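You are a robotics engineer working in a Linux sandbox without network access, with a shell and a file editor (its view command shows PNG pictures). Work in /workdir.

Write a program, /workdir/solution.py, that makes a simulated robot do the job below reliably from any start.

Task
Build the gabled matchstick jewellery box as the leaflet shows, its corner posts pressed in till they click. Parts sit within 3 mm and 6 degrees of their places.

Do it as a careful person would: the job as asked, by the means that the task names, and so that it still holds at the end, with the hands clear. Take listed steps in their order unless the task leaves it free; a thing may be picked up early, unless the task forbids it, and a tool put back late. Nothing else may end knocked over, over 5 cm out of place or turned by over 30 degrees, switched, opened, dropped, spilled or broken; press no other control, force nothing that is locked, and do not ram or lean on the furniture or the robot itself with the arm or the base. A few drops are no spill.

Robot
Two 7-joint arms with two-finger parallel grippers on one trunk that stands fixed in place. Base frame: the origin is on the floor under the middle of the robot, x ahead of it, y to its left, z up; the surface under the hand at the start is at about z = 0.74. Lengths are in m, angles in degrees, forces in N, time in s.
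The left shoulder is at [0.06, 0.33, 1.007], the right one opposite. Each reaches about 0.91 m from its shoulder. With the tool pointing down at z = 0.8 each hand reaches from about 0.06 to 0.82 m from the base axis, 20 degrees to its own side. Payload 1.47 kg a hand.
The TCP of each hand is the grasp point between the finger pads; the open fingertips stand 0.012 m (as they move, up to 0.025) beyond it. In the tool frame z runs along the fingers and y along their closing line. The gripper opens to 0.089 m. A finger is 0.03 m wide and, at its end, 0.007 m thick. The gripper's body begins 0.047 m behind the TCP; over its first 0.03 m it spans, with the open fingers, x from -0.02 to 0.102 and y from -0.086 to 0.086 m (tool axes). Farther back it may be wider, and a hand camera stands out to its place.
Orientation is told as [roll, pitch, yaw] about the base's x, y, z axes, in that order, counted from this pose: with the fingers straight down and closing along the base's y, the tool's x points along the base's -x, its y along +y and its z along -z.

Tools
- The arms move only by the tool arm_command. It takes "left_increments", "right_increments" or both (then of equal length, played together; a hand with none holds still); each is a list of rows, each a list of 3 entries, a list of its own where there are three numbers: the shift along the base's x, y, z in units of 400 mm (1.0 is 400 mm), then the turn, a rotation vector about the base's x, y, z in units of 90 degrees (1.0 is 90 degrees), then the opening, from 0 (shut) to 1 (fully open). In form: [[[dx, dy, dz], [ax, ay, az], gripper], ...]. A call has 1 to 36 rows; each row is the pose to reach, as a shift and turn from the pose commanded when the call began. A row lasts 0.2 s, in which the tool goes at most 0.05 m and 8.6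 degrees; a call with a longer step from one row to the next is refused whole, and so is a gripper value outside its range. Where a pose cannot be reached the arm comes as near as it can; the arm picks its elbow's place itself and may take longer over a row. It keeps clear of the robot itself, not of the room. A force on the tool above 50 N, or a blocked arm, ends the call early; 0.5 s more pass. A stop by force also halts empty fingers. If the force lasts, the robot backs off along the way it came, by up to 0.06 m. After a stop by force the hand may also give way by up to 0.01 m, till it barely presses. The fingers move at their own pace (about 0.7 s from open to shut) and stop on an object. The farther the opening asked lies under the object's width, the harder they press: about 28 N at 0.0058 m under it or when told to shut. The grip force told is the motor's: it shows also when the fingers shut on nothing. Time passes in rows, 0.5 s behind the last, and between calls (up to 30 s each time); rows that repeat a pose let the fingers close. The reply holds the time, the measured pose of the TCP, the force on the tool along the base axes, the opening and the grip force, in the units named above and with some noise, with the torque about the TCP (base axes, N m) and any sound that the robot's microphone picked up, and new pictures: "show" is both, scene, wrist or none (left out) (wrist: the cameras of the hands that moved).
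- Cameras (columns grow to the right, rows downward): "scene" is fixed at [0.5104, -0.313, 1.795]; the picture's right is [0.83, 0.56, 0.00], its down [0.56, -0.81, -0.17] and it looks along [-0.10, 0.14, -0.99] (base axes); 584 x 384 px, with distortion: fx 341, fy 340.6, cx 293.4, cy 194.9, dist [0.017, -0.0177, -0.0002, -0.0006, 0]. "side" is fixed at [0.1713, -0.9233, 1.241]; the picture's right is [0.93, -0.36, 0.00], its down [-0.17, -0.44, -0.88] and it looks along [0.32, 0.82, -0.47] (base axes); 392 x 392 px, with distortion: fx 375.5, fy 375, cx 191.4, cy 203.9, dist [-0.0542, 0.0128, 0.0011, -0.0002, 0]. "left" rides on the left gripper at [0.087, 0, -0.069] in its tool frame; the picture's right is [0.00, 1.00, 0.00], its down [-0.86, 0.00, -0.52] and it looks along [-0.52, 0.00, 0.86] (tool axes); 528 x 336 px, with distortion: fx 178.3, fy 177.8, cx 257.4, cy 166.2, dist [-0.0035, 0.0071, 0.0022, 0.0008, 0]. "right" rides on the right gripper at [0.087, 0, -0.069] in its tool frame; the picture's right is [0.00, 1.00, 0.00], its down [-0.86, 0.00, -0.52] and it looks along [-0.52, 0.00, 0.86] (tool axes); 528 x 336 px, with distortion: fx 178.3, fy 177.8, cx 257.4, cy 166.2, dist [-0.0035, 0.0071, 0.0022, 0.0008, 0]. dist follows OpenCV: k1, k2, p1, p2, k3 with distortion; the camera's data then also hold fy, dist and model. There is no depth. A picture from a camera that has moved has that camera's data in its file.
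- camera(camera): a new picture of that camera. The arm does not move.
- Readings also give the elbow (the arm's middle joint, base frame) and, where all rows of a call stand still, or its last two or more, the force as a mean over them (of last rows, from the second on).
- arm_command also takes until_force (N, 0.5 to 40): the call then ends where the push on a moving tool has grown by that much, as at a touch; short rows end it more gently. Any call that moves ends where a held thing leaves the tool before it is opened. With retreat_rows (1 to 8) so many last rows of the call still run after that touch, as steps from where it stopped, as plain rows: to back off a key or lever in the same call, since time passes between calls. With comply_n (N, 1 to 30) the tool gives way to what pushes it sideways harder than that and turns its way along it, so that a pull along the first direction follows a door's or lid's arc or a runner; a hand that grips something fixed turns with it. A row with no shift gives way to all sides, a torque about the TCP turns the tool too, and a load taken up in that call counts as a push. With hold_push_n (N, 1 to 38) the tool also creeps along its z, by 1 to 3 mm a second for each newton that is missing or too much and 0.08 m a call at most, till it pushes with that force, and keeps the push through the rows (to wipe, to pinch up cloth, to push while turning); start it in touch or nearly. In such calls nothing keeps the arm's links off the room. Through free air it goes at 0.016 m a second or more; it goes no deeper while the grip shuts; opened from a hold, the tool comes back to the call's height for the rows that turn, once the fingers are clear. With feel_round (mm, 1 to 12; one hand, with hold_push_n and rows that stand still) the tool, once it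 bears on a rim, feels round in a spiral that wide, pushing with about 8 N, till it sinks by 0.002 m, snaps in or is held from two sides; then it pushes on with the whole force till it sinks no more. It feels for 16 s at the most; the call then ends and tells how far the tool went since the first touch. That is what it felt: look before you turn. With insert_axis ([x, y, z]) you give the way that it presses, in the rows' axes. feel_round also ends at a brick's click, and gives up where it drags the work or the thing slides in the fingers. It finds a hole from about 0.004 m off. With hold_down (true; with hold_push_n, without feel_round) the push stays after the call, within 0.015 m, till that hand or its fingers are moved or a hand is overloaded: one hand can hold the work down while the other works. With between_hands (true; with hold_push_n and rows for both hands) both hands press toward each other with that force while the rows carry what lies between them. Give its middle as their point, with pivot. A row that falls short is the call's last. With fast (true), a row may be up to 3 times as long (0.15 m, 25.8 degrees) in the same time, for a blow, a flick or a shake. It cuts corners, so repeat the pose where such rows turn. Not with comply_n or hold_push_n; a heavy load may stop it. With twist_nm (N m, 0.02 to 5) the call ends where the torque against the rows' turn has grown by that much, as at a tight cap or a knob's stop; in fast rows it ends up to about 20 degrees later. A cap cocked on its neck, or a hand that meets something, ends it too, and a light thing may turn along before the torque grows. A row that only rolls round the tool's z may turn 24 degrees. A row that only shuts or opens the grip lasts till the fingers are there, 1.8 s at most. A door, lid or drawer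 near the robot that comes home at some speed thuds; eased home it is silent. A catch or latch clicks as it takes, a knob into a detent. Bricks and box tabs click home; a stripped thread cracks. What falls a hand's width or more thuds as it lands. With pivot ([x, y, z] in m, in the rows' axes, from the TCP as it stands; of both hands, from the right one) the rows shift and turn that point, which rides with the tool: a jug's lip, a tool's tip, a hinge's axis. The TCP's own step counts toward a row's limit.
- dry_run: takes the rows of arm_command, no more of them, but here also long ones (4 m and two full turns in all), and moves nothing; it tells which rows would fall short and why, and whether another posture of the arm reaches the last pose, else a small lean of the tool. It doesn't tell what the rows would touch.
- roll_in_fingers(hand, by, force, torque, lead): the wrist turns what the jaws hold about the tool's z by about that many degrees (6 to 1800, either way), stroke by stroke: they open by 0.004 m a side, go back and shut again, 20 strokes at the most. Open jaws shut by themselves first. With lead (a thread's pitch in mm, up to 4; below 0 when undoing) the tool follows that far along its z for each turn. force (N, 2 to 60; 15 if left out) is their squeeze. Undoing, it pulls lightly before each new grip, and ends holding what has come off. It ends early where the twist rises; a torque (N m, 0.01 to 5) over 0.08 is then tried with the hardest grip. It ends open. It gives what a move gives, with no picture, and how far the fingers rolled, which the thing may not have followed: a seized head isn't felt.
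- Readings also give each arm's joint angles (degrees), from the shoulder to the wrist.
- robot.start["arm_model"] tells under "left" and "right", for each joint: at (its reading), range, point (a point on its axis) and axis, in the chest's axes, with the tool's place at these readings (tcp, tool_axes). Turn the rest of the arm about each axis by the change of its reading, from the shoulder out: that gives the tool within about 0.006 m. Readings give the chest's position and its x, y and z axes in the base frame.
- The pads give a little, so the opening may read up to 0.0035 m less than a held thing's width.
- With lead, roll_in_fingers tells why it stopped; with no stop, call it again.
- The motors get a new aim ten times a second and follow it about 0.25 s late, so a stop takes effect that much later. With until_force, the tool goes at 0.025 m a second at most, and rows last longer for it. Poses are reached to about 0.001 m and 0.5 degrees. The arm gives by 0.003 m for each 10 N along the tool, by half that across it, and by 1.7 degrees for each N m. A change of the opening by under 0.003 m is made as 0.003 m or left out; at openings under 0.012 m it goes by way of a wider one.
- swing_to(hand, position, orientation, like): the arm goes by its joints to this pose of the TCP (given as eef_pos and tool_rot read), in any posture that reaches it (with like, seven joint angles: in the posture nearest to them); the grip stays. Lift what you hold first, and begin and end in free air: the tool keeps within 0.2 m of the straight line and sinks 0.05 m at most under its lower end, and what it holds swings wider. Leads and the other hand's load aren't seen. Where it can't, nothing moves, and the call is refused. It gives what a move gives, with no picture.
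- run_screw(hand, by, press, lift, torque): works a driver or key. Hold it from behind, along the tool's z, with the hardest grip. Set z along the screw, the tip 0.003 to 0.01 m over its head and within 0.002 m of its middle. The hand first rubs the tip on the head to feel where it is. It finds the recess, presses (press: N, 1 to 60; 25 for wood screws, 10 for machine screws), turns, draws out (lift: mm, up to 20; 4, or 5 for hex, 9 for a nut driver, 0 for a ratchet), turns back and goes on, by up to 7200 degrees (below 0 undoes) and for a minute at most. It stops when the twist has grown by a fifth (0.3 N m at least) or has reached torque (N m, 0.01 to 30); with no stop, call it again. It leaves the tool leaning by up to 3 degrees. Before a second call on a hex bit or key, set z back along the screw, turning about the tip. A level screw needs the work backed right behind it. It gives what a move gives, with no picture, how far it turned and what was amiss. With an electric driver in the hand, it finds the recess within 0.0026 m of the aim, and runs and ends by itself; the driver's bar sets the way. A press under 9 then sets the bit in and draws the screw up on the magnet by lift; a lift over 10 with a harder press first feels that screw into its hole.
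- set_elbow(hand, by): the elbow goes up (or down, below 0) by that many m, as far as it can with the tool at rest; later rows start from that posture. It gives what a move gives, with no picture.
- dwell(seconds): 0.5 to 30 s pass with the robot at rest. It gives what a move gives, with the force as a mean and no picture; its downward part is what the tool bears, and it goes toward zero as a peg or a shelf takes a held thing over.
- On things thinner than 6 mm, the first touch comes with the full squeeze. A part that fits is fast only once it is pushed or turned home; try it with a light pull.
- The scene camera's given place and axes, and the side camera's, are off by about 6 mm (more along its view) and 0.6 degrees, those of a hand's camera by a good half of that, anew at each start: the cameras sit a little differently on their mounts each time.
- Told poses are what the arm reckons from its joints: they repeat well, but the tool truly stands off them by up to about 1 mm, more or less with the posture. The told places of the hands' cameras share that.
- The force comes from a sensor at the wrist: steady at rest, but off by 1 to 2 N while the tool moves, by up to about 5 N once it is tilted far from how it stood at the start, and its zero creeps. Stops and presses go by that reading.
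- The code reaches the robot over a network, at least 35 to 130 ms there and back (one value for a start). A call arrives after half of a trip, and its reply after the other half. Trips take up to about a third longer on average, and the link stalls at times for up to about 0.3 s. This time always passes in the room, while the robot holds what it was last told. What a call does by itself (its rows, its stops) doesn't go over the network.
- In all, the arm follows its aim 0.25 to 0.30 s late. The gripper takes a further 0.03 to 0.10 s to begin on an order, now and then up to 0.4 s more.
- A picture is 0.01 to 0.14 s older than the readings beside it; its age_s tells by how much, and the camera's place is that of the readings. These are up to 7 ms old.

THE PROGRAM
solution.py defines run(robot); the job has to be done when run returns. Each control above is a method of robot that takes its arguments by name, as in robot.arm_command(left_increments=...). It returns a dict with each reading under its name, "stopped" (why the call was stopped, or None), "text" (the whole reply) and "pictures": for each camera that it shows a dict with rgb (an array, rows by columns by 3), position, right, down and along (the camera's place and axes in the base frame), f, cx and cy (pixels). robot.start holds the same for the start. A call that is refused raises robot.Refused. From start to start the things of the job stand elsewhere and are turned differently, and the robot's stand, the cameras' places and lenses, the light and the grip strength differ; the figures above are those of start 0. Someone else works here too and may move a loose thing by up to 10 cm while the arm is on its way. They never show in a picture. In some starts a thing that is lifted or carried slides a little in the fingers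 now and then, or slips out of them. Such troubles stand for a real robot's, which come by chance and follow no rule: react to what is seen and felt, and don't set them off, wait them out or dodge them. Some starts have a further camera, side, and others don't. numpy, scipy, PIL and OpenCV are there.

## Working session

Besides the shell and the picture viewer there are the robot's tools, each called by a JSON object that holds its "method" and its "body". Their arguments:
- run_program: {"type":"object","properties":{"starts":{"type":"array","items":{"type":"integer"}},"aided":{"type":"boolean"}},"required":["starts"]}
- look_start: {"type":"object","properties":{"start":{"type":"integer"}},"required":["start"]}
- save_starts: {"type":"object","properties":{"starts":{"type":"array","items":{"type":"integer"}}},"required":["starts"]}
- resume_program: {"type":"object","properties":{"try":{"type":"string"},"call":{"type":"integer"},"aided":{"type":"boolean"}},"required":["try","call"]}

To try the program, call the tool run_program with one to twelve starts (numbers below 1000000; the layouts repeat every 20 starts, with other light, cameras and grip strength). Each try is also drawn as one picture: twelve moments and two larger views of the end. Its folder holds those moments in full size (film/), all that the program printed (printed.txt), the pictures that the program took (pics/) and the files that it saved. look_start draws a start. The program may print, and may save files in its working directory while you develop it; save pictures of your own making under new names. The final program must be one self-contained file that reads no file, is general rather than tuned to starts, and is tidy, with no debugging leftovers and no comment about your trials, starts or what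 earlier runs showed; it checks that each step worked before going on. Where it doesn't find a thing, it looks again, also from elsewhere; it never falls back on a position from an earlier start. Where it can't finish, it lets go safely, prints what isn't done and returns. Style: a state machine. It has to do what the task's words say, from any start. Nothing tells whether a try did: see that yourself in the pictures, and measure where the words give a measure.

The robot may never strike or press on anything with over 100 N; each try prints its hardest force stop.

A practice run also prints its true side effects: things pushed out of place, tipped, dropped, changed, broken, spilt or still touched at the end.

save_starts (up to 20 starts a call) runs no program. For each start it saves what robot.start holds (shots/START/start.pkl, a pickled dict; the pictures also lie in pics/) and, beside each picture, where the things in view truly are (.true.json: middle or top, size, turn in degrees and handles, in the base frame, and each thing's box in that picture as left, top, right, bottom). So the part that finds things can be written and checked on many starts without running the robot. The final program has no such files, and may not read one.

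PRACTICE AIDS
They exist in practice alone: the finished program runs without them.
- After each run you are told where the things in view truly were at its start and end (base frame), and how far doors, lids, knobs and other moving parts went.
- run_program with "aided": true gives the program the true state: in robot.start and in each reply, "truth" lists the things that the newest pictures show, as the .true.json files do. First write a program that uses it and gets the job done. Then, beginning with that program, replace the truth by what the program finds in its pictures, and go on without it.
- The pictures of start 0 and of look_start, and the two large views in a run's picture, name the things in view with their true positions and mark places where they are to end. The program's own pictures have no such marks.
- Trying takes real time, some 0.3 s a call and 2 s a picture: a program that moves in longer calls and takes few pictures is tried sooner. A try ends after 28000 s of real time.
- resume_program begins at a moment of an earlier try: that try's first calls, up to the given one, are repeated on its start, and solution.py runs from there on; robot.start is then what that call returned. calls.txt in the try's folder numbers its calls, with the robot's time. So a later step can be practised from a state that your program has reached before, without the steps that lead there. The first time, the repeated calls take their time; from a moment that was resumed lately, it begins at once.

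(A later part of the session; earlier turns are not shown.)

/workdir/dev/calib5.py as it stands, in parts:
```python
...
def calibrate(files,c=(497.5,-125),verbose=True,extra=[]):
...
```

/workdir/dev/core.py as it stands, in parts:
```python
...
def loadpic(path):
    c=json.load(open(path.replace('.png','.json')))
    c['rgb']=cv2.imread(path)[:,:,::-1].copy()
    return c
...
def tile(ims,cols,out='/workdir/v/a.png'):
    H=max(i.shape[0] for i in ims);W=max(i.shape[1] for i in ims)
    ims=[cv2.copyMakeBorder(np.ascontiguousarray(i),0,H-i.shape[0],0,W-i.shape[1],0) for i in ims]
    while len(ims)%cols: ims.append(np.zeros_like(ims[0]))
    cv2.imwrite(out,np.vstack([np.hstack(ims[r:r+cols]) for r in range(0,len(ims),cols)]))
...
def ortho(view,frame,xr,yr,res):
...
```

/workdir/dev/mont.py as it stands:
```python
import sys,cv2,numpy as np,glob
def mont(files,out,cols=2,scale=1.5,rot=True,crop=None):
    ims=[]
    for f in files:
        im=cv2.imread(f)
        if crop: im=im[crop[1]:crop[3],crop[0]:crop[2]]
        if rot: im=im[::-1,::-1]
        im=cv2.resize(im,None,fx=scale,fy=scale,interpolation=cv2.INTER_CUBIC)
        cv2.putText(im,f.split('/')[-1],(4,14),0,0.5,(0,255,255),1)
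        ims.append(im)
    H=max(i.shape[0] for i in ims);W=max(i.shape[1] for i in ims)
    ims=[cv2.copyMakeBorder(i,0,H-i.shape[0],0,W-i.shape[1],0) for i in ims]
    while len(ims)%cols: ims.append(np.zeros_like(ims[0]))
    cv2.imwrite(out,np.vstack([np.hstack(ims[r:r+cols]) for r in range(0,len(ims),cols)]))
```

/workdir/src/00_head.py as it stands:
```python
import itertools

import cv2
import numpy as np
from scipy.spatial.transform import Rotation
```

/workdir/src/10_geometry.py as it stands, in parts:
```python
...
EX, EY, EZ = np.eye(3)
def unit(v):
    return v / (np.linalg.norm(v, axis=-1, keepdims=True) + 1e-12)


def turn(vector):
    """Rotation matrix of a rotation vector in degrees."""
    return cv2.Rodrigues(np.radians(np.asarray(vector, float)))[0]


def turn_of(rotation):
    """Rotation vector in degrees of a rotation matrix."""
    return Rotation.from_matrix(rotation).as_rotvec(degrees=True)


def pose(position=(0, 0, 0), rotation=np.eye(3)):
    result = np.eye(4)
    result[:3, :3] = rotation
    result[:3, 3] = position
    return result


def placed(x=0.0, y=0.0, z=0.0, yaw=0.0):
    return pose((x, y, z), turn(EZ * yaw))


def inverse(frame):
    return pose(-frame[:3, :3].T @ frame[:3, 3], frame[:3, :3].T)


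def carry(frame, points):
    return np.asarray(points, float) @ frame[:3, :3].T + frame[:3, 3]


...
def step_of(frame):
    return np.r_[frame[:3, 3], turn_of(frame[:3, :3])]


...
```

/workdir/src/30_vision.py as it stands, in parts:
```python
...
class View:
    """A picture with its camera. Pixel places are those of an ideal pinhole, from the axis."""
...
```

View /workdir/v/a.png

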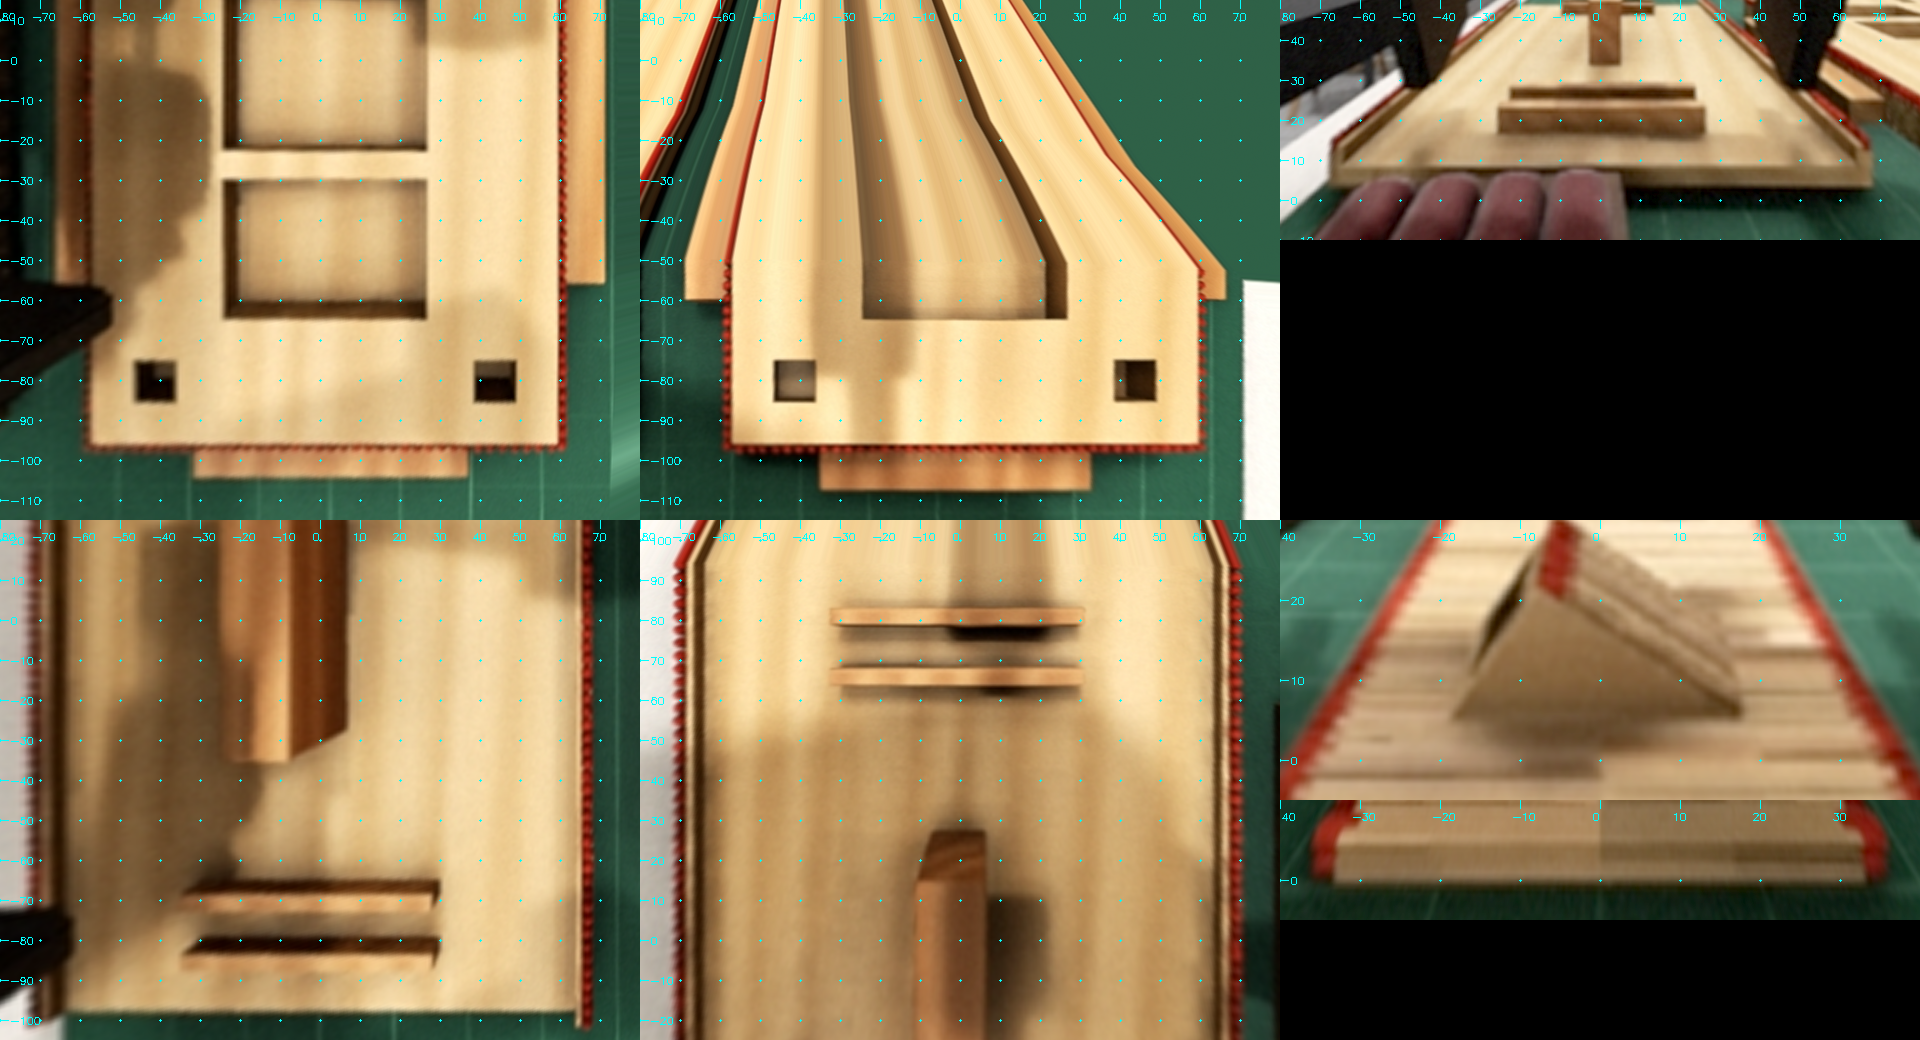

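```bash
cd /workdir
cat > src/40_arm.py <<'EOF'


# --------------------------------------------------------------------------
# The arms.
# --------------------------------------------------------------------------

DOWNWARD = np.diag([-1.0, 1.0, -1.0])
FULL_OPENING = 89.0


def pointing(yaw, lean=0.0):
    """Tool axes: straight down, leant about the closing line, then turned about the vertical."""
    return turn(EZ * yaw) @ turn(EY * lean) @ DOWNWARD


class Chain:
    """Kinematics of one arm, for many postures at once."""

    def __init__(self, start, name):
        model = start["arm_model"][name]
        chest = pose(np.array(start["chest position"]) * 1000, np.array(start["chest axes"]).T)
        self.at = np.array(model["at"])
        self.limits = np.array(model["range"])
        self.points = carry(chest, np.array(model["point"]) * 1000)
        self.axes = unit(np.array(model["axis"]) @ chest[:3, :3].T)
        self.tool = chest @ pose(np.array(model["tcp"]) * 1000,
                                 Rotation.from_matrix(np.array(model["tool_axes"]).T).as_matrix())
        self.shoulder = self.points[0]

    def forward(self, joints):
        """Tool poses, and points and axes of the joints."""
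        joints = np.atleast_2d(joints)
        turns = Rotation.from_rotvec(((joints - self.at)[..., None] * self.axes).reshape(-1, 3), degrees=True)
        links = np.tile(np.eye(4), (len(joints), 7, 1, 1))
        links[..., :3, :3] = turns.as_matrix().reshape(-1, 7, 3, 3)
        links[..., :3, 3] = self.points - np.einsum("njab,jb->nja", links[..., :3, :3], self.points)
        for j in range(1, 7):
            links[:, j] = links[:, j - 1] @ links[:, j]
        points = np.einsum("njab,jb->nja", links[..., :3, :3], self.points) + links[..., :3, 3]
        return links[:, 6] @ self.tool, points, np.einsum("njab,jb->nja", links[..., :3, :3], self.axes)

    def solve(self, tools, seeds=None, rounds=30):
        """Joints near the seeds (else with the elbow up) for these tool poses, and whether they reach them."""
        tools = np.reshape(tools, (-1, 4, 4))
        if seeds is None:
            toward = tools[:, :3, 3] - 250 * tools[:, :3, 2] - self.shoulder
            joints = np.tile([0.0, 25.0, 0.0, 100.0, 0.0, 55.0, 0.0], (len(tools), 1))
            joints[:, 0] = np.degrees(np.arctan2(toward[:, 1], toward[:, 0])) * self.axes[0, 2]
            now, _, axes = self.forward(joints)
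            side = np.cross(now[:, :3, 1], tools[:, :3, 1])
            joints[:, 6] = np.degrees(np.arctan2(np.sum(side * axes[:, 6], 1),
                                                 np.sum(now[:, :3, 1] * tools[:, :3, 1], 1)))
            freedom = np.array([1, 1, 0.05, 1, 1, 1, 1])
        else:
            joints = np.array(np.broadcast_to(seeds, (len(tools), 7)), float)
            freedom = np.ones(7)
        for _ in range(rounds):
            now, points, axes = self.forward(joints)
            missing = Rotation.from_matrix(tools[:, :3, :3] @ now[:, :3, :3].transpose(0, 2, 1)).as_rotvec()
            error = np.c_[tools[:, :3, 3] - now[:, :3, 3], 300 * missing]
            size = np.linalg.norm(error, axis=1)
            if size.max() < 0.05:
                break
            slopes = np.concatenate([np.cross(axes, now[:, None, :3, 3] - points), 300 * axes], 2) * freedom[:, None]
            damped = slopes.transpose(0, 2, 1) @ slopes + 60 * np.eye(6)
            change = (slopes @ np.linalg.solve(damped, error[..., None]))[..., 0] * freedom
            joints += np.degrees(change * np.minimum(1, 0.35 / (np.abs(change).max(1, keepdims=True) + 1e-9)))
        if seeds is None:
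            joints[:, 6] = (joints[:, 6] + 180) % 360 - 180
        return joints, size < 0.5

    def room(self, joints):
        """Degrees left before the nearest joint limit or the stretched elbow."""
        joints = np.atleast_2d(joints)
        to_limits = np.minimum(joints - self.limits[:, 0], self.limits[:, 1] - joints).min(1)
        return np.minimum(to_limits, joints[:, 3] - 23)


class Hand:
    """One arm with its gripper and camera."""

    def __init__(self, robot, name):
        self.robot, self.name = robot, name
        self.chain = Chain(robot.start, name)
        self.mount = np.eye(4)
        self.read(robot.start)
        self.aim = self.tool.copy()
        self.opening = self.width

    def read(self, reply):
        def reading(key):
            return np.array(reply[f"{self.name}_{key}"], float)

        axes = Rotation.from_euler("xyz", reading("tool_rot"), degrees=True).as_matrix() @ DOWNWARD
        self.tool = pose(reading("eef_pos") * 1000, axes)
        self.joints = reading("joint angles")
        self.force = reading("contact_force")
        self.width = float(reading("width")) * 1000
        self.squeeze = float(reading("grasp_force"))
        self.reply = reply

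    def glide(self, *goals, opening=None, stride=40.0, rest=0, **options):
        """Moves the tool straight through the goals; False if it was stopped or fell short."""
        if opening is not None:
            self.opening = float(np.clip(opening, 0, FULL_OPENING))
        path, here = [], self.aim
        for goal in goals or [self.aim]:
            shift, spin = goal[:3, 3] - here[:3, 3], turn_of(goal[:3, :3] @ here[:3, :3].T)
            count = max(int(np.ceil(max(np.linalg.norm(shift) / stride, np.linalg.norm(spin) / 8.0))), 1)
            path += [pose(here[:3, 3] + shift * s, turn(spin * s) @ here[:3, :3])
                     for s in np.arange(1, count + 1) / count]
            here = goal
        path += path[-1:] * rest
        while path:
            spins = np.array([turn_of(p[:3, :3] @ self.aim[:3, :3].T) for p in path[:36]])
            wide = np.flatnonzero(np.linalg.norm(spins, axis=1) > 160)
            count = wide[0] if len(wide) else len(spins)
            rows = [[((p[:3, 3] - self.aim[:3, 3]) / 400).tolist(), (spin / 90).tolist(), self.opening / FULL_OPENING]
                    for p, spin in zip(path[:count], spins)]
            self.read(self.robot.arm_command(**{self.name + "_increments": rows}, **options))
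            self.aim, path = path[count - 1], path[count:]
            if self.reply["stopped"] or "out of reach" in self.reply["text"]:
                self.aim = self.tool.copy()
                return False
        return True

    def swing(self, goal, joints):
        """Goes to the goal by the joints."""
        angles = Rotation.from_matrix(goal[:3, :3] @ DOWNWARD).as_euler("xyz", degrees=True)
        self.read(self.robot.swing_to(hand=self.name, position=(goal[:3, 3] / 1000).tolist(),
                                      orientation=angles.tolist(), like=joints.tolist()))
        self.aim = self.tool.copy() if self.reply["stopped"] else goal
EOF
cat > dev/exp3.py <<'EOF'


np.set_printoptions(precision=2,suppress=True,linewidth=170)
import time
def say(h,tag,full=False):
    extra=[l for l in h.reply['text'].split('\n') if not any(k in l for k in ('_eef_pos','_tool_rot','_contact_force','_moment','_width','_grasp_force','_joint angles','_elbow','chest ','clock:','joints allow'))]
    print(tag,'t=%.1f'%h.reply['clock'],'pos',h.tool[:3,3],'err',step_of(inverse(h.aim)@h.tool),'F',h.force,'w %.1f sq %.1f'%(h.width,h.squeeze),h.joints if full else '',h.reply['stopped'] or '',extra or '')
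def sw(h,g):
    q,ok=h.chain.solve(g);print('  ik',q[0],ok,h.chain.room(q));h.swing(g,q[0]);say(h,'swing',True)
def P(x,y,z,yaw,lean=0): return pose((x,y,z),pointing(yaw,lean))
def shot(robot,*hs):
    for h in hs: robot.camera(camera=h.name)
def up(h,dz): return pose((0,0,dz))@h.aim
def run(robot):
    L=Hand(robot,'left');R=Hand(robot,'right')
    sw(L,P(400,300,1000,180));sw(R,P(400,-300,1000,180))
    for yaw in (90,180,270):
        sw(L,P(480,120,930,yaw));shot(robot,L)
    sw(L,P(400,300,1000,180))
    for yaw in (90,180,270):
        sw(R,P(480,-300,880,yaw));shot(robot,R)
    # small steps
    for d in (0.3,0.3,0.3,-0.3,-0.3,-0.3,0.1,0.1):
        R.glide(pose((d,d,d))@R.aim);say(R,'small %.1f'%d)
    R.glide(rest=2);say(R,'still')
    # gripper shape
    sw(R,P(450,-200,1050,90,-59))
    sw(L,P(450,60,1000,90));shot(robot,R)
    for w in (60,40,20,0):
        L.glide(opening=w,rest=3);say(L,'open %d'%w);shot(robot,R,L)
    L.glide(opening=89,rest=3)
    sw(L,P(450,60,1000,180));shot(robot,R)
    L.glide(opening=20,rest=3);shot(robot,R)
    # post
    L.glide(P(373,95,900,90),opening=40);L.glide(P(373,95,838,90));say(L,'at post');shot(robot,L)
    L.glide(opening=0);say(L,'shut');shot(robot,L)
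    L.glide(up(L,30),stride=5);say(L,'lift');shot(robot,L)
    L.glide(P(450,60,1060,90));shot(robot,L)
    R.glide(P(450,-30,1030,90,-59));say(R,'obs');shot(robot,R)
    sw(R,P(480,-150,900,45,-25))
    L.glide(P(526.5,-45,900,90));say(L,'over');L.glide(P(526.5,-45,858,90));say(L,'hover');shot(robot,L,R)
    L.glide(P(526.5,-45,843,90),stride=2,until_force=4);say(L,'touch')
    shot(robot,R)
    L.glide(rest=5,hold_push_n=25,feel_round=3);say(L,'feel')
    L.glide(rest=2);say(L,'after');shot(robot,L,R)
    L.aim=L.tool.copy()
    L.glide(opening=40);say(L,'open');L.glide(up(L,60));shot(robot,L,R)
EOF
cat src/00_head.py src/10_geometry.py src/40_arm.py dev/exp3.py > solution.py
```

```text
(no output)
```

{"method": "run_program", "body": {"starts": [0], "aided": true}}

```text
start 0: the program ran to its end; ended at 99 s after 70 calls; force stops 0; side effects: none; picture: runs/006_start0/film.png
truly, at the start (base frame, m): ring cushion middle [0.393, -0.268, 0.763], turned 94.0 degrees; earring dish middle [0.375, -0.364, 0.763], turned -22.0 degrees; earring dish middle [0.34, -0.436, 0.763], turned 144.0 degrees; long wall middle [0.627, 0.145, 0.788], turned -90.0 degrees; long wall middle [0.58, 0.145, 0.788], turned -90.0 degrees; end wall middle [0.533, 0.2, 0.788], turned -90.0 degrees; end wall middle [0.533, 0.09, 0.788], turned -90.0 degrees; lid board middle [0.412, -0.125, 0.769], turned -90.0 degrees; gable end middle [0.432, 0.15, 0.778], turned -90.0 degrees; gable end middle [0.484, 0.15, 0.778], turned 90.0 degrees; roof panel middle [0.487, -0.35, 0.762], turned -90.0 degrees; roof panel middle [0.599, -0.35, 0.762], turned 90.0 degrees; ridge middle [0.562, -0.493, 0.769], turned 0.0 degrees; finial middle [0.327, -0.501, 0.752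], turned -144.0 degrees; finial middle [0.416, -0.445, 0.762], turned -168.0 degrees; corner post middle [0.373, 0.245, 0.794], turned -90.0 degrees
truly, at the end (base frame, m): ring cushion middle [0.393, -0.268, 0.763], turned 94.0 degrees; earring dish middle [0.375, -0.364, 0.763], turned -22.0 degrees; earring dish middle [0.34, -0.436, 0.763], turned 144.0 degrees; long wall middle [0.627, 0.145, 0.788], turned -90.0 degrees; long wall middle [0.58, 0.145, 0.788], turned -90.0 degrees; end wall middle [0.533, 0.2, 0.788], turned -90.0 degrees; end wall middle [0.533, 0.09, 0.788], turned -90.0 degrees; lid board middle [0.412, -0.125, 0.769], turned -90.0 degrees; gable end middle [0.432, 0.15, 0.778], turned -90.0 degrees; gable end middle [0.484, 0.15, 0.778], turned 90.0 degrees; roof panel middle [0.487, -0.35, 0.762], turned -90.0 degrees; roof panel middle [0.599, -0.35, 0.762], turned 90.0 degrees; ridge middle [0.562, -0.493, 0.769], turned 0.0 degrees; finial middle [0.327, -0.501, 0.752], turned -144.0 degrees; finial middle [0.416, -0.445, 0.763], turned -168.0 degrees; corner post middle [0.373, 0.245, 0.794], turned -90.0 degrees
n force: [1.72, 0.04, 0.01]']
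open 0 t=48.3 pos [ 450.3   61.6 1000. ] err [-1.6 -0.3  0.   0.1 -0.2  0.2] F [ 0.  -0.1 -0.2] w 0.0 sq 22.8   ['left_mean force: [-0.01, -0.03, -0.23]', 'right_mean force: [1.73, 0.01, 0.0]']
  ik [ 34.71  -0.25   0.   111.78  -0.    68.47  34.69] [ True] [69.22]
swing t=54.2 pos [ 449.4   59.9 1000.1] err [-0.6  0.1 -0.1  0.1  0.1  0.2] F [-0.1  0.  -0.1] w 88.9 sq 0.1 [ 24.7  -0.4  10.1 111.9  -0.1  68.4  34.6]  
at post t=60.5 pos [373.4  94.9 837.8] err [ 0.1 -0.4  0.2  0.1 -0.1  0. ] F [-0.1 -0.2  0.1] w 39.6 sq 0.0   
shut t=61.9 pos [372.7  95.  837.8] err [ 0.   0.3  0.2  0.1 -0.1  0.1] F [-0.3  0.1 -0.1] w 18.0 sq 28.0   ['left_mean force: [-0.14, 0.02, -0.2]', 'right_mean force: [1.78, 0.02, 0.09]']
lift t=63.8 pos [372.6  94.6 867.9] err [ 0.4  0.4  0.1  0.2 -0.1  0.1] F [ 0.   0.2 -0.5] w 18.0 sq 28.0   
obs t=68.3 pos [ 450.6  -30.3 1029.8] err [ 0.33 -0.6  -0.15  0.13 -0.1  -0.1 ] F [ 1.8 -0.1  0.1] w 88.9 sq 0.1   
  ik [ 22.2   -8.43   0.03 146.49  27.38  20.84 133.36] [ True] [34.51]
swing t=71.4 pos [ 480.  -150.   900.1] err [-0.04  0.   -0.09 -0.1  -0.2  -0.  ] F [ 0.3  0.1 -0.3] w 88.9 sq 0.1 [ 21.5  -8.4   0.8 146.5  28.4  20.8 132.4]  
over t=74.0 pos [526.  -44.5 901.1] err [-0.5  0.5 -1.1  0.2 -0.1  0.1] F [-0.2  0.  -0.4] w 18.0 sq 28.1   
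hover t=75.8 pos [526.6 -44.3 858. ] err [-0.7 -0.1  0.   0.1 -0.1  0.1] F [-0.1  0.  -0.4] w 18.0 sq 28.1   
touch t=77.8 pos [526.5 -45.5 852.6] err [0. 0. 0. 0. 0. 0.] F [ 0.3 -0.1  0. ] w 18.0 sq 27.9  stopped in row 6 (left hand): the force on the tool changed by as much as was asked; the commanded pose now lies on the row's line, as far along as the tool got ["stopped in row 6 (left hand): the force on the tool changed by as much as was asked; the commanded pose now lies on the row's line, as far along as the tool got"]
feel t=95.2 pos [529.8 -45.2 850.9] err [-0.3  -3.29  1.71 -0.3   0.3   1.3 ] F [-3.9  1.4  9.4] w 18.0 sq 27.8   ['left_mean force: [-1.21, 0.27, 7.62]', 'right_mean force: [0.35, 0.15, -0.23]', 'the left tool went since the first touch: [0.0027, 0.0004, -0.0017]']
after t=96.4 pos [529.8 -45.2 850.9] err [-0.3  -3.29  1.71 -0.3   0.3   1.3 ] F [-3.8  1.2  9.2] w 18.0 sq 28.1   ['left_mean force: [-3.84, 1.25, 9.2]', 'right_mean force: [0.3, 0.15, -0.16]']
open t=98.1 pos [529.7 -45.1 850.8] err [-0.1  0.1  0.1 -0.1 -0.   0. ] F [ 0.   0.  -0.2] w 40.3 sq 0.0   ['left_mean force: [-0.1, 0.12, 0.02]', 'right_mean force: [0.32, 0.15, -0.15]']
```

```bash
cd /workdir; cat runs/006_start0/printed.txt | cut -c1-420 | head -48
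```

```text
  ik [  5.05 -26.31   0.   136.63  -0.    69.68   5.03] [ True] [44.37]
swing t=3.6 pos [ 400.1  300.3 1000.1] err [ 0.1 -0.3 -0.1 -0.3 -0.1  0.1] F [ 0.1 -0.1  0. ] w 88.9 sq 0.0 [  6.4 -26.2  -1.3 136.5  -0.3  69.8   5.2]  
  ik [  5.03 -26.38  -0.   136.67   0.01  69.7    5.05] [ True] [44.33]
swing t=7.3 pos [ 400.3 -300.1  999.9] err [0.3 0.1 0.1 0.1 0.1 0.2] F [0.  0.1 0.1] w 88.9 sq 0.0 [  5.3 -26.3  -0.3 136.6  -0.1  69.6   5.3]  
  ik [ 26.58   2.24   0.   120.68  -0.    57.08 -63.44] [ True] [60.32]
swing t=9.6 pos [480.3 119.3 929.5] err [ 0.7 -0.3  0.5  0.2 -0.1  0.2] F [ 0.1  0.2 -0.1] w 88.9 sq 0.1 [ 23.5   2.3   3.2 120.8  -0.4  56.8 -63.2]  
  ik [ 26.58   2.23   0.   120.68  -0.    57.08  26.56] [ True] [60.32]
swing t=12.3 pos [480.4 120.2 929.7] err [ 0.4 -0.2  0.3  0.3 -0.1  0. ] F [ 0.   0.2 -0.1] w 88.9 sq 0.1 [ 24.3   2.4   2.3 120.4  -0.4  57.3  26.8]  
  ik [ 26.59   2.24   0.   120.67  -0.    57.08 116.57] [ True] [58.43]
swing t=15.0 pos [480.  120.1 929.7] err [ 0.1  0.   0.3 -0.1  0.1 -0.2] F [-0.1  0.   0. ] w 88.9 sq 0.0 [ 25.2   2.2   1.4 120.8  -0.3  57.  117. ]  
  ik [  5.05 -26.31   0.   136.63  -0.    69.68   5.03] [ True] [44.37]
swing t=18.1 pos [ 400.1  300.3 1000.1] err [ 0.1 -0.3 -0.1  0.2  0.   0.1] F [ 0.  -0.1 -0.2] w 88.9 sq 0.0 [  4.9 -26.3   0.2 136.6  -0.1  69.7   5. ]  
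  ik [  4.08  -2.34  -0.   135.02   0.01  47.33  94.09] [ True] [45.98]
swing t=20.7 pos [ 480.3 -299.8  879.8] err [-0.2 -0.3  0.2 -0.3 -0.   0. ] F [0.1 0.2 0. ] w 88.9 sq 0.0 [  2.   -2.    2.1 134.6   0.1  47.7  94. ]  
  ik [  4.07  -2.36  -0.   135.04   0.01  47.32   4.09] [ True] [45.96]
swing t=23.4 pos [ 479.8 -300.2  880. ] err [-0.2  0.2  0.  -0.1 -0.2  0.1] F [ 0.   0.2 -0.1] w 88.9 sq 0.0 [  3.6  -2.2   0.5 134.8  -0.1  47.6   4.3]  
  ik [  4.06  -2.36  -0.   135.03   0.01  47.32 -85.92] [ True] [45.97]
swing t=26.1 pos [ 480.2 -300.3  880.2] err [-0.3  0.2 -0.2 -0.1  0.  -0. ] F [ 0.1  0.2 -0.3] w 88.9 sq 0.1 [  5.3  -2.4  -1.3 135.    0.   47.2 -86. ]  
small 0.3 t=27.1 pos [ 480.2 -300.3  880.3] err [-0.6 -0.1  0.  -0.1  0.  -0. ] F [ 0.2  0.1 -0.2] w 88.9 sq 0.0   
small 0.3 t=27.9 pos [ 480.7 -298.7  880.3] err [ 0.7  0.1  0.3 -0.1  0.  -0. ] F [ 0.1  0.1 -0.1] w 88.9 sq 0.0   
small 0.3 t=28.8 pos [ 480.7 -298.9  880.3] err [ 0.2 -0.2  0.6 -0.1  0.  -0. ] F [ 0.1  0.2 -0.1] w 88.9 sq 0.1   
small -0.3 t=29.6 pos [ 480.7 -298.9  880.3] err [ 0.5  0.1  0.3 -0.1  0.  -0. ] F [ 0.1  0.2 -0.1] w 88.9 sq 0.0   
small -0.3 t=30.5 pos [ 479.9 -299.5  880.4] err [ 0.2 -0.4 -0.1 -0.2  0.  -0. ] F [ 0.1  0.2 -0.1] w 88.9 sq 0.0   
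small -0.3 t=31.3 pos [ 479.8 -299.4  880.3] err [ 0.6 -0.2 -0.3 -0.1  0.  -0. ] F [ 0.   0.3 -0.2] w 88.9 sq 0.0   
small 0.1 t=32.2 pos [ 479.8 -299.5  880.3] err [ 0.4 -0.3 -0.2 -0.1  0.  -0. ] F [ 0.1  0.2 -0.2] w 88.9 sq 0.2   
small 0.1 t=33.0 pos [ 479.8 -299.5  880.3] err [ 0.3 -0.4 -0.1 -0.1  0.  -0. ] F [ 0.   0.3 -0.2] w 88.9 sq 0.1   
still t=34.2 pos [ 479.8 -299.5  880.3] err [ 0.3 -0.4 -0.1 -0.1  0.  -0. ] F [ 0.   0.2 -0.1] w 88.9 sq 0.0   ['left_mean force: [-0.03, -0.1, -0.29]', 'right_mean force: [0.02, 0.21, -0.14]']
  ik [-10.94 -11.77   0.06 130.24  57.84  84.06  60.23] [ True] [50.76]
swing t=37.9 pos [ 450.1 -200.2 1050.8] err [-0.58 -0.1  -0.58  0.1  -0.1   0.  ] F [1.8 0.  0. ] w 88.9 sq 0.0 [ -9.3 -11.8  -1.5 130.2  57.8  83.8  60.4]  
  ik [ 34.71  -0.25   0.   111.77  -0.    68.47 -55.31] [ True] [69.23]
swing t=40.8 pos [ 450.    60.  1000.1] err [ 0.   0.  -0.1  0.1 -0.2 -0.3] F [ 0.   0.  -0.2] w 88.9 sq 0.1 [ 25.4  -0.2   9.3 111.7  -0.2  68.6 -54.8]  
open 60 t=42.7 pos [ 450.3   61.6 1000. ] err [-1.6 -0.3  0.   0.1 -0.2  0.2] F [-0.1 -0.1 -0.2] w 60.1 sq 0.1   ['left_mean force: [0.03, -0.03, -0.18]', 'right_mean force: [1.74, 0.04, 0.02]']
open 40 t=44.6 pos [ 450.3   61.6 1000.1] err [-1.6 -0.3 -0.1  0.1 -0.2  0.2] F [ 0.  -0.1 -0.3] w 40.0 sq 0.0   ['left_mean force: [0.01, -0.06, -0.22]', 'right_mean force: [1.74, 0.04, 0.01]']
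open 20 t=46.4 pos [ 450.3   61.6 1000. ] err [-1.6 -0.3  0.   0.1 -0.2  0.2] F [ 0.   0.  -0.3] w 20.2 sq 0.0   ['left_mean force: [0.0, -0.06, -0.24]', 'right_mean force: [1.72, 0.04, 0.01]']
open 0 t=48.3 pos [ 450.3   61.6 1000. ] err [-1.6 -0.3  0.   0.1 -0.2  0.2] F [ 0.  -0.1 -0.2] w 0.0 sq 22.8   ['left_mean force: [-0.01, -0.03, -0.23]', 'right_mean force: [1.73, 0.01, 0.0]']
  ik [ 34.71  -0.25   0.   111.78  -0.    68.47  34.69] [ True] [69.22]
swing t=54.2 pos [ 449.4   59.9 1000.1] err [-0.6  0.1 -0.1  0.1  0.1  0.2] F [-0.1  0.  -0.1] w 88.9 sq 0.1 [ 24.7  -0.4  10.1 111.9  -0.1  68.4  34.6]  
at post t=60.5 pos [373.4  94.9 837.8] err [ 0.1 -0.4  0.2  0.1 -0.1  0. ] F [-0.1 -0.2  0.1] w 39.6 sq 0.0   
shut t=61.9 pos [372.7  95.  837.8] err [ 0.   0.3  0.2  0.1 -0.1  0.1] F [-0.3  0.1 -0.1] w 18.0 sq 28.0   ['left_mean force: [-0.14, 0.02, -0.2]', 'right_mean force: [1.78, 0.02, 0.09]']
lift t=63.8 pos [372.6  94.6 867.9] err [ 0.4  0.4  0.1  0.2 -0.1  0.1] F [ 0.   0.2 -0.5] w 18.0 sq 28.0   
obs t=68.3 pos [ 450.6  -30.3 1029.8] err [ 0.33 -0.6  -0.15  0.13 -0.1  -0.1 ] F [ 1.8 -0.1  0.1] w 88.9 sq 0.1   
  ik [ 22.2   -8.43   0.03 146.49  27.38  20.84 133.36] [ True] [34.51]
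swing t=71.4 pos [ 480.  -150.   900.1] err [-0.04  0.   -0.09 -0.1  -0.2  -0.  ] F [ 0.3  0.1 -0.3] w 88.9 sq 0.1 [ 21.5  -8.4   0.8 146.5  28.4  20.8 132.4]  
over t=74.0 pos [526.  -44.5 901.1] err [-0.5  0.5 -1.1  0.2 -0.1  0.1] F [-0.2  0.  -0.4] w 18.0 sq 28.1   
hover t=75.8 pos [526.6 -44.3 858. ] err [-0.7 -0.1  0.   0.1 -0.1  0.1] F [-0.1  0.  -0.4] w 18.0 sq 28.1   
touch t=77.8 pos [526.5 -45.5 852.6] err [0. 0. 0. 0. 0. 0.] F [ 0.3 -0.1  0. ] w 18.0 sq 27.9  stopped in row 6 (left hand): the force on the tool changed by as much as was asked; the commanded pose now lies on the row's line, as far along as the tool got ["stopped in row 6 (left hand): the force on the tool changed by as much as was asked; the commanded pose now lies on the row's line, as far along as the tool got"
feel t=95.2 pos [529.8 -45.2 850.9] err [-0.3  -3.29  1.71 -0.3   0.3   1.3 ] F [-3.9  1.4  9.4] w 18.0 sq 27.8   ['left_mean force: [-1.21, 0.27, 7.62]', 'right_mean force: [0.35, 0.15, -0.23]', 'the left tool went since the first touch: [0.0027, 0.0004, -0.0017]']
after t=96.4 pos [529.8 -45.2 850.9] err [-0.3  -3.29  1.71 -0.3   0.3   1.3 ] F [-3.8  1.2  9.2] w 18.0 sq 28.1   ['left_mean force: [-3.84, 1.25, 9.2]', 'right_mean force: [0.3, 0.15, -0.16]']
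```

```bash
cd /workdir; ls runs/006_start0/pics/*.png | xargs -n1 basename | tr '\n' ' '; python3 -c "
import sys;sys.path.insert(0,'dev')
from mont import *
d='runs/006_start0/pics/'
r=sorted(glob.glob(d+'*_right.png'));l=sorted(glob.glob(d+'*_left.png'))
mont([r[4],r[8],r[9],r[10],r[11],r[12],r[14],r[15],l[-3]],'v/a.png',3,1.2,rot=True)
"
```

```text
000_left.png 000_right.png 000_scene.png 000_side.png 005_left.png 008_left.png 010_left.png 014_right.png 017_right.png 019_right.png 034_right.png 036_right.png 037_left.png 039_right.png 040_left.png 043_right.png 044_left.png 046_right.png 047_left.png 051_right.png 053_right.png 057_left.png 059_left.png 061_left.png 064_left.png 066_right.png 071_left.png 072_right.png 075_right.png 079_left.png 080_right.png 083_left.png 084_right.png 
```

View /workdir/v/a.png

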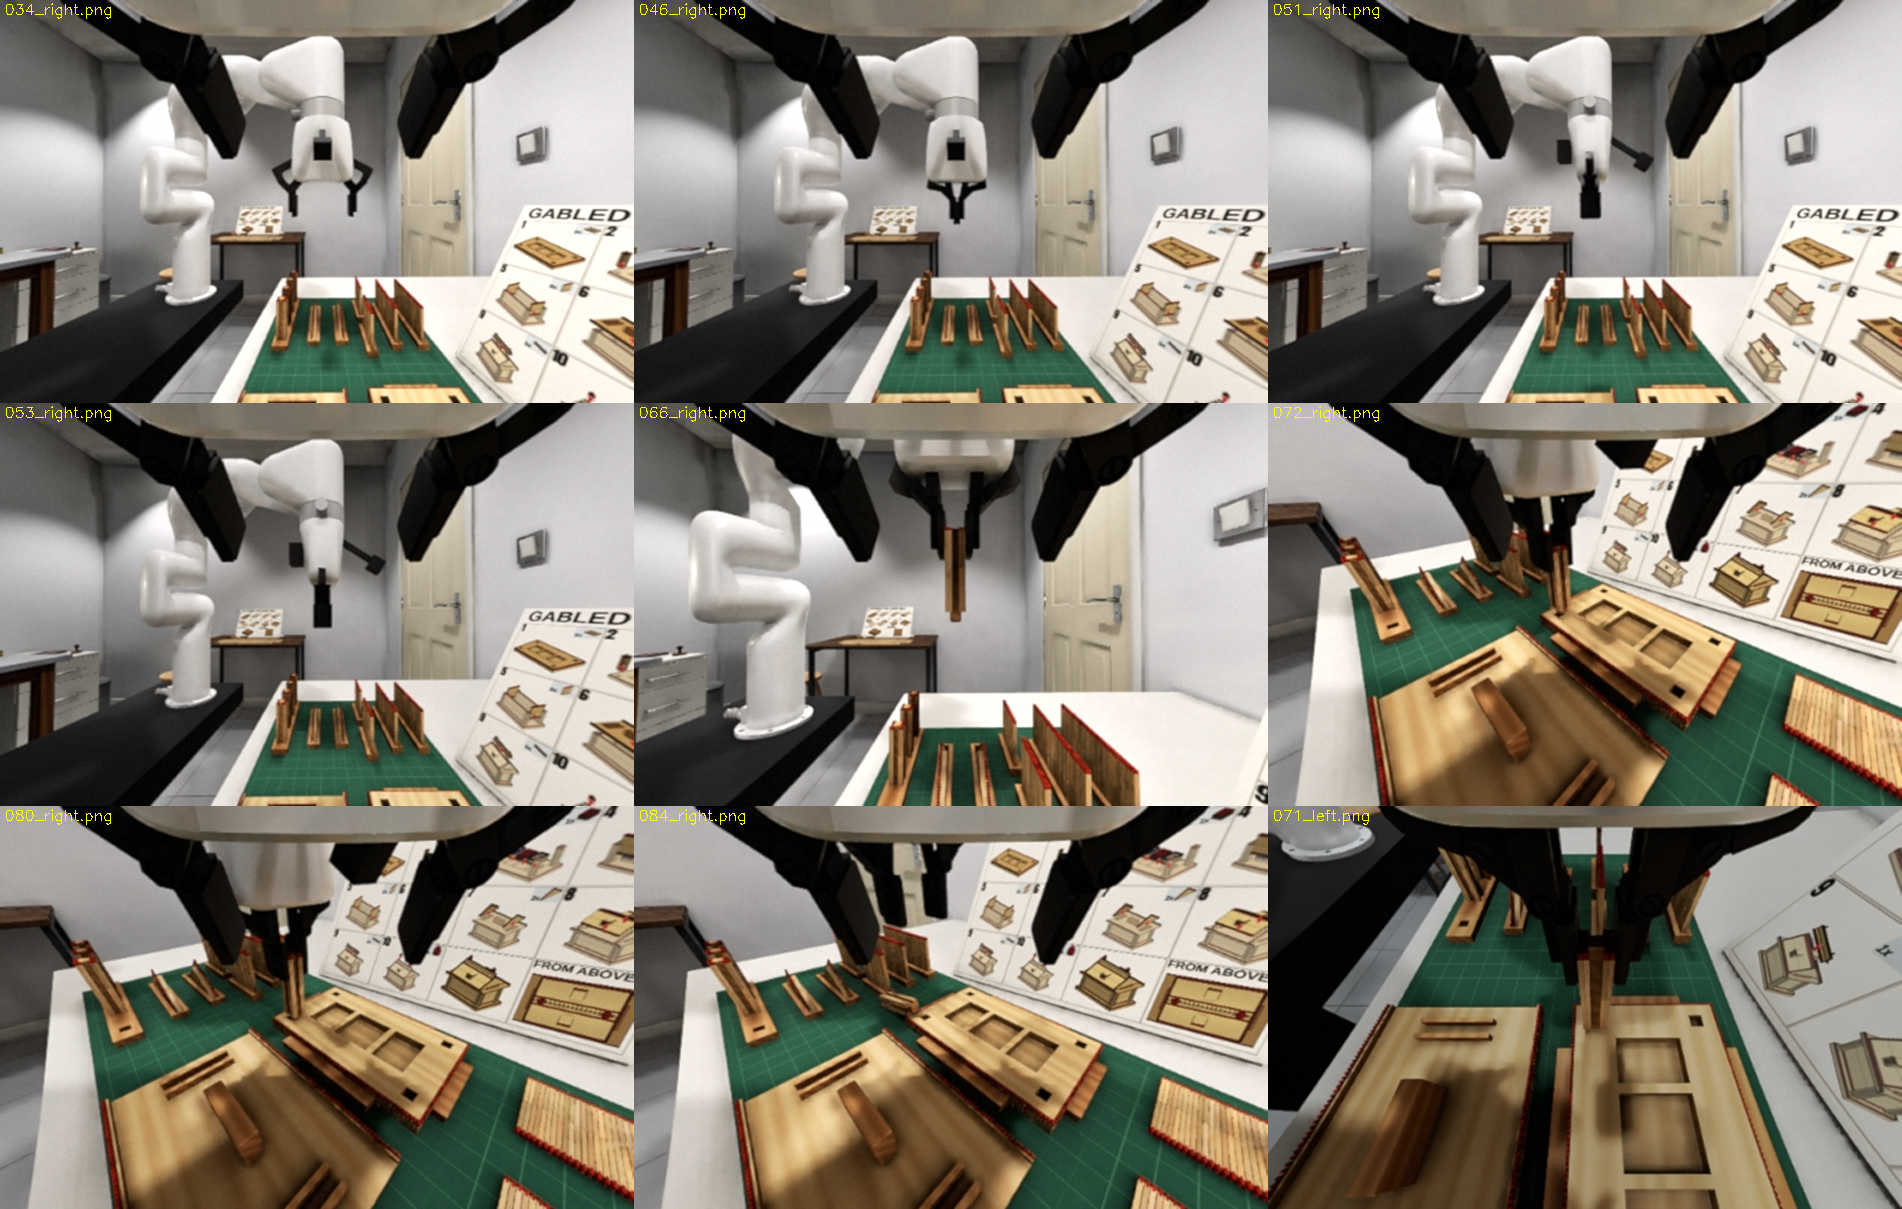

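```bash
cd /workdir; cat > dev/t1.py <<'EOF'
__name__='x'
exec(open('/workdir/dev/calib5.py').read())
d='runs/006_start0/pics/'
M={}
for h,ids in (('left',(5,8,10)),('right',(14,17,19))):
    views,ms,board=calibrate([d+f'{i:03d}_{h}.png' for i in ids],(497,-125))
    M[h]=np.mean([inverse(v.told)@v.pose for v in views],0)
V={int(f.split('/')[-1][:3]):View(loadpic(f),M[f.split('_')[-1][:-4]]) for f in glob.glob(d+'*_left.png')+glob.glob(d+'*_right.png')}
def XZ(x,y,z): return pose((x,y,z),np.array([[1,0,0],[0,0,-1],[0,1,0.]]))
def gam(im,g=0.6): return (255*(im/255.)**g).astype(np.uint8)
a=[gam(ortho(V[k],XZ(450.3,61,1000),(-110,110),(-40,220),0.5)) for k in (34,39,46,51)]
b=[gam(ortho(V[66],XZ(450,60-5,1060),(-40,40),(-100,30),0.25))]
b+=[gam(ortho(V[71],XZ(526.5,-45-5,767),(-22,22),(-12,50),0.119)),gam(ortho(V[79],XZ(526.5,-45-5,767),(-22,22),(-12,50),0.119)),gam(ortho(V[83],placed(526.5,-45,767),(-25,25),(-20,42),0.119))]
tile(a+b,4)
EOF
python3 dev/t1.py
```

```text
mount [ 1.79  1.08  2.14 -0.03  0.25  0.11] [0.36 0.39 0.34 0.07 0.07 0.09] board [ 496.28 -125.73  751.01   -0.      0.      0.01] (np.float64(0.3708046906591185), 917)
/005_left.png [ 0.06  0.12 -0.09 -0.01 -0.    0.01] 718 341 med 0.16
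/008_left.png [-0.02 -0.09 -0.04  0.    0.   -0.  ] 972 377 med 0.19
/010_left.png [-0.02 -0.02  0.15  0.    0.   -0.  ] 783 281 med 0.18
mount [-0.48 -4.19 -5.76 -0.32 -0.23  0.21] [0.3  0.33 0.33 0.06 0.06 0.09] board [ 497.25 -125.64  750.97   -0.01   -0.      0.02] (np.float64(0.37687216997561823), 1082)
014_right.png [-0.06 -0.   -0.02 -0.01 -0.01  0.01] 783 320 med 0.23
017_right.png [ 0.08 -0.03  0.16 -0.01 -0.   -0.01] 1148 447 med 0.25
019_right.png [-0.02 -0.   -0.19  0.02  0.01 -0.  ] 940 422 med 0.28
```

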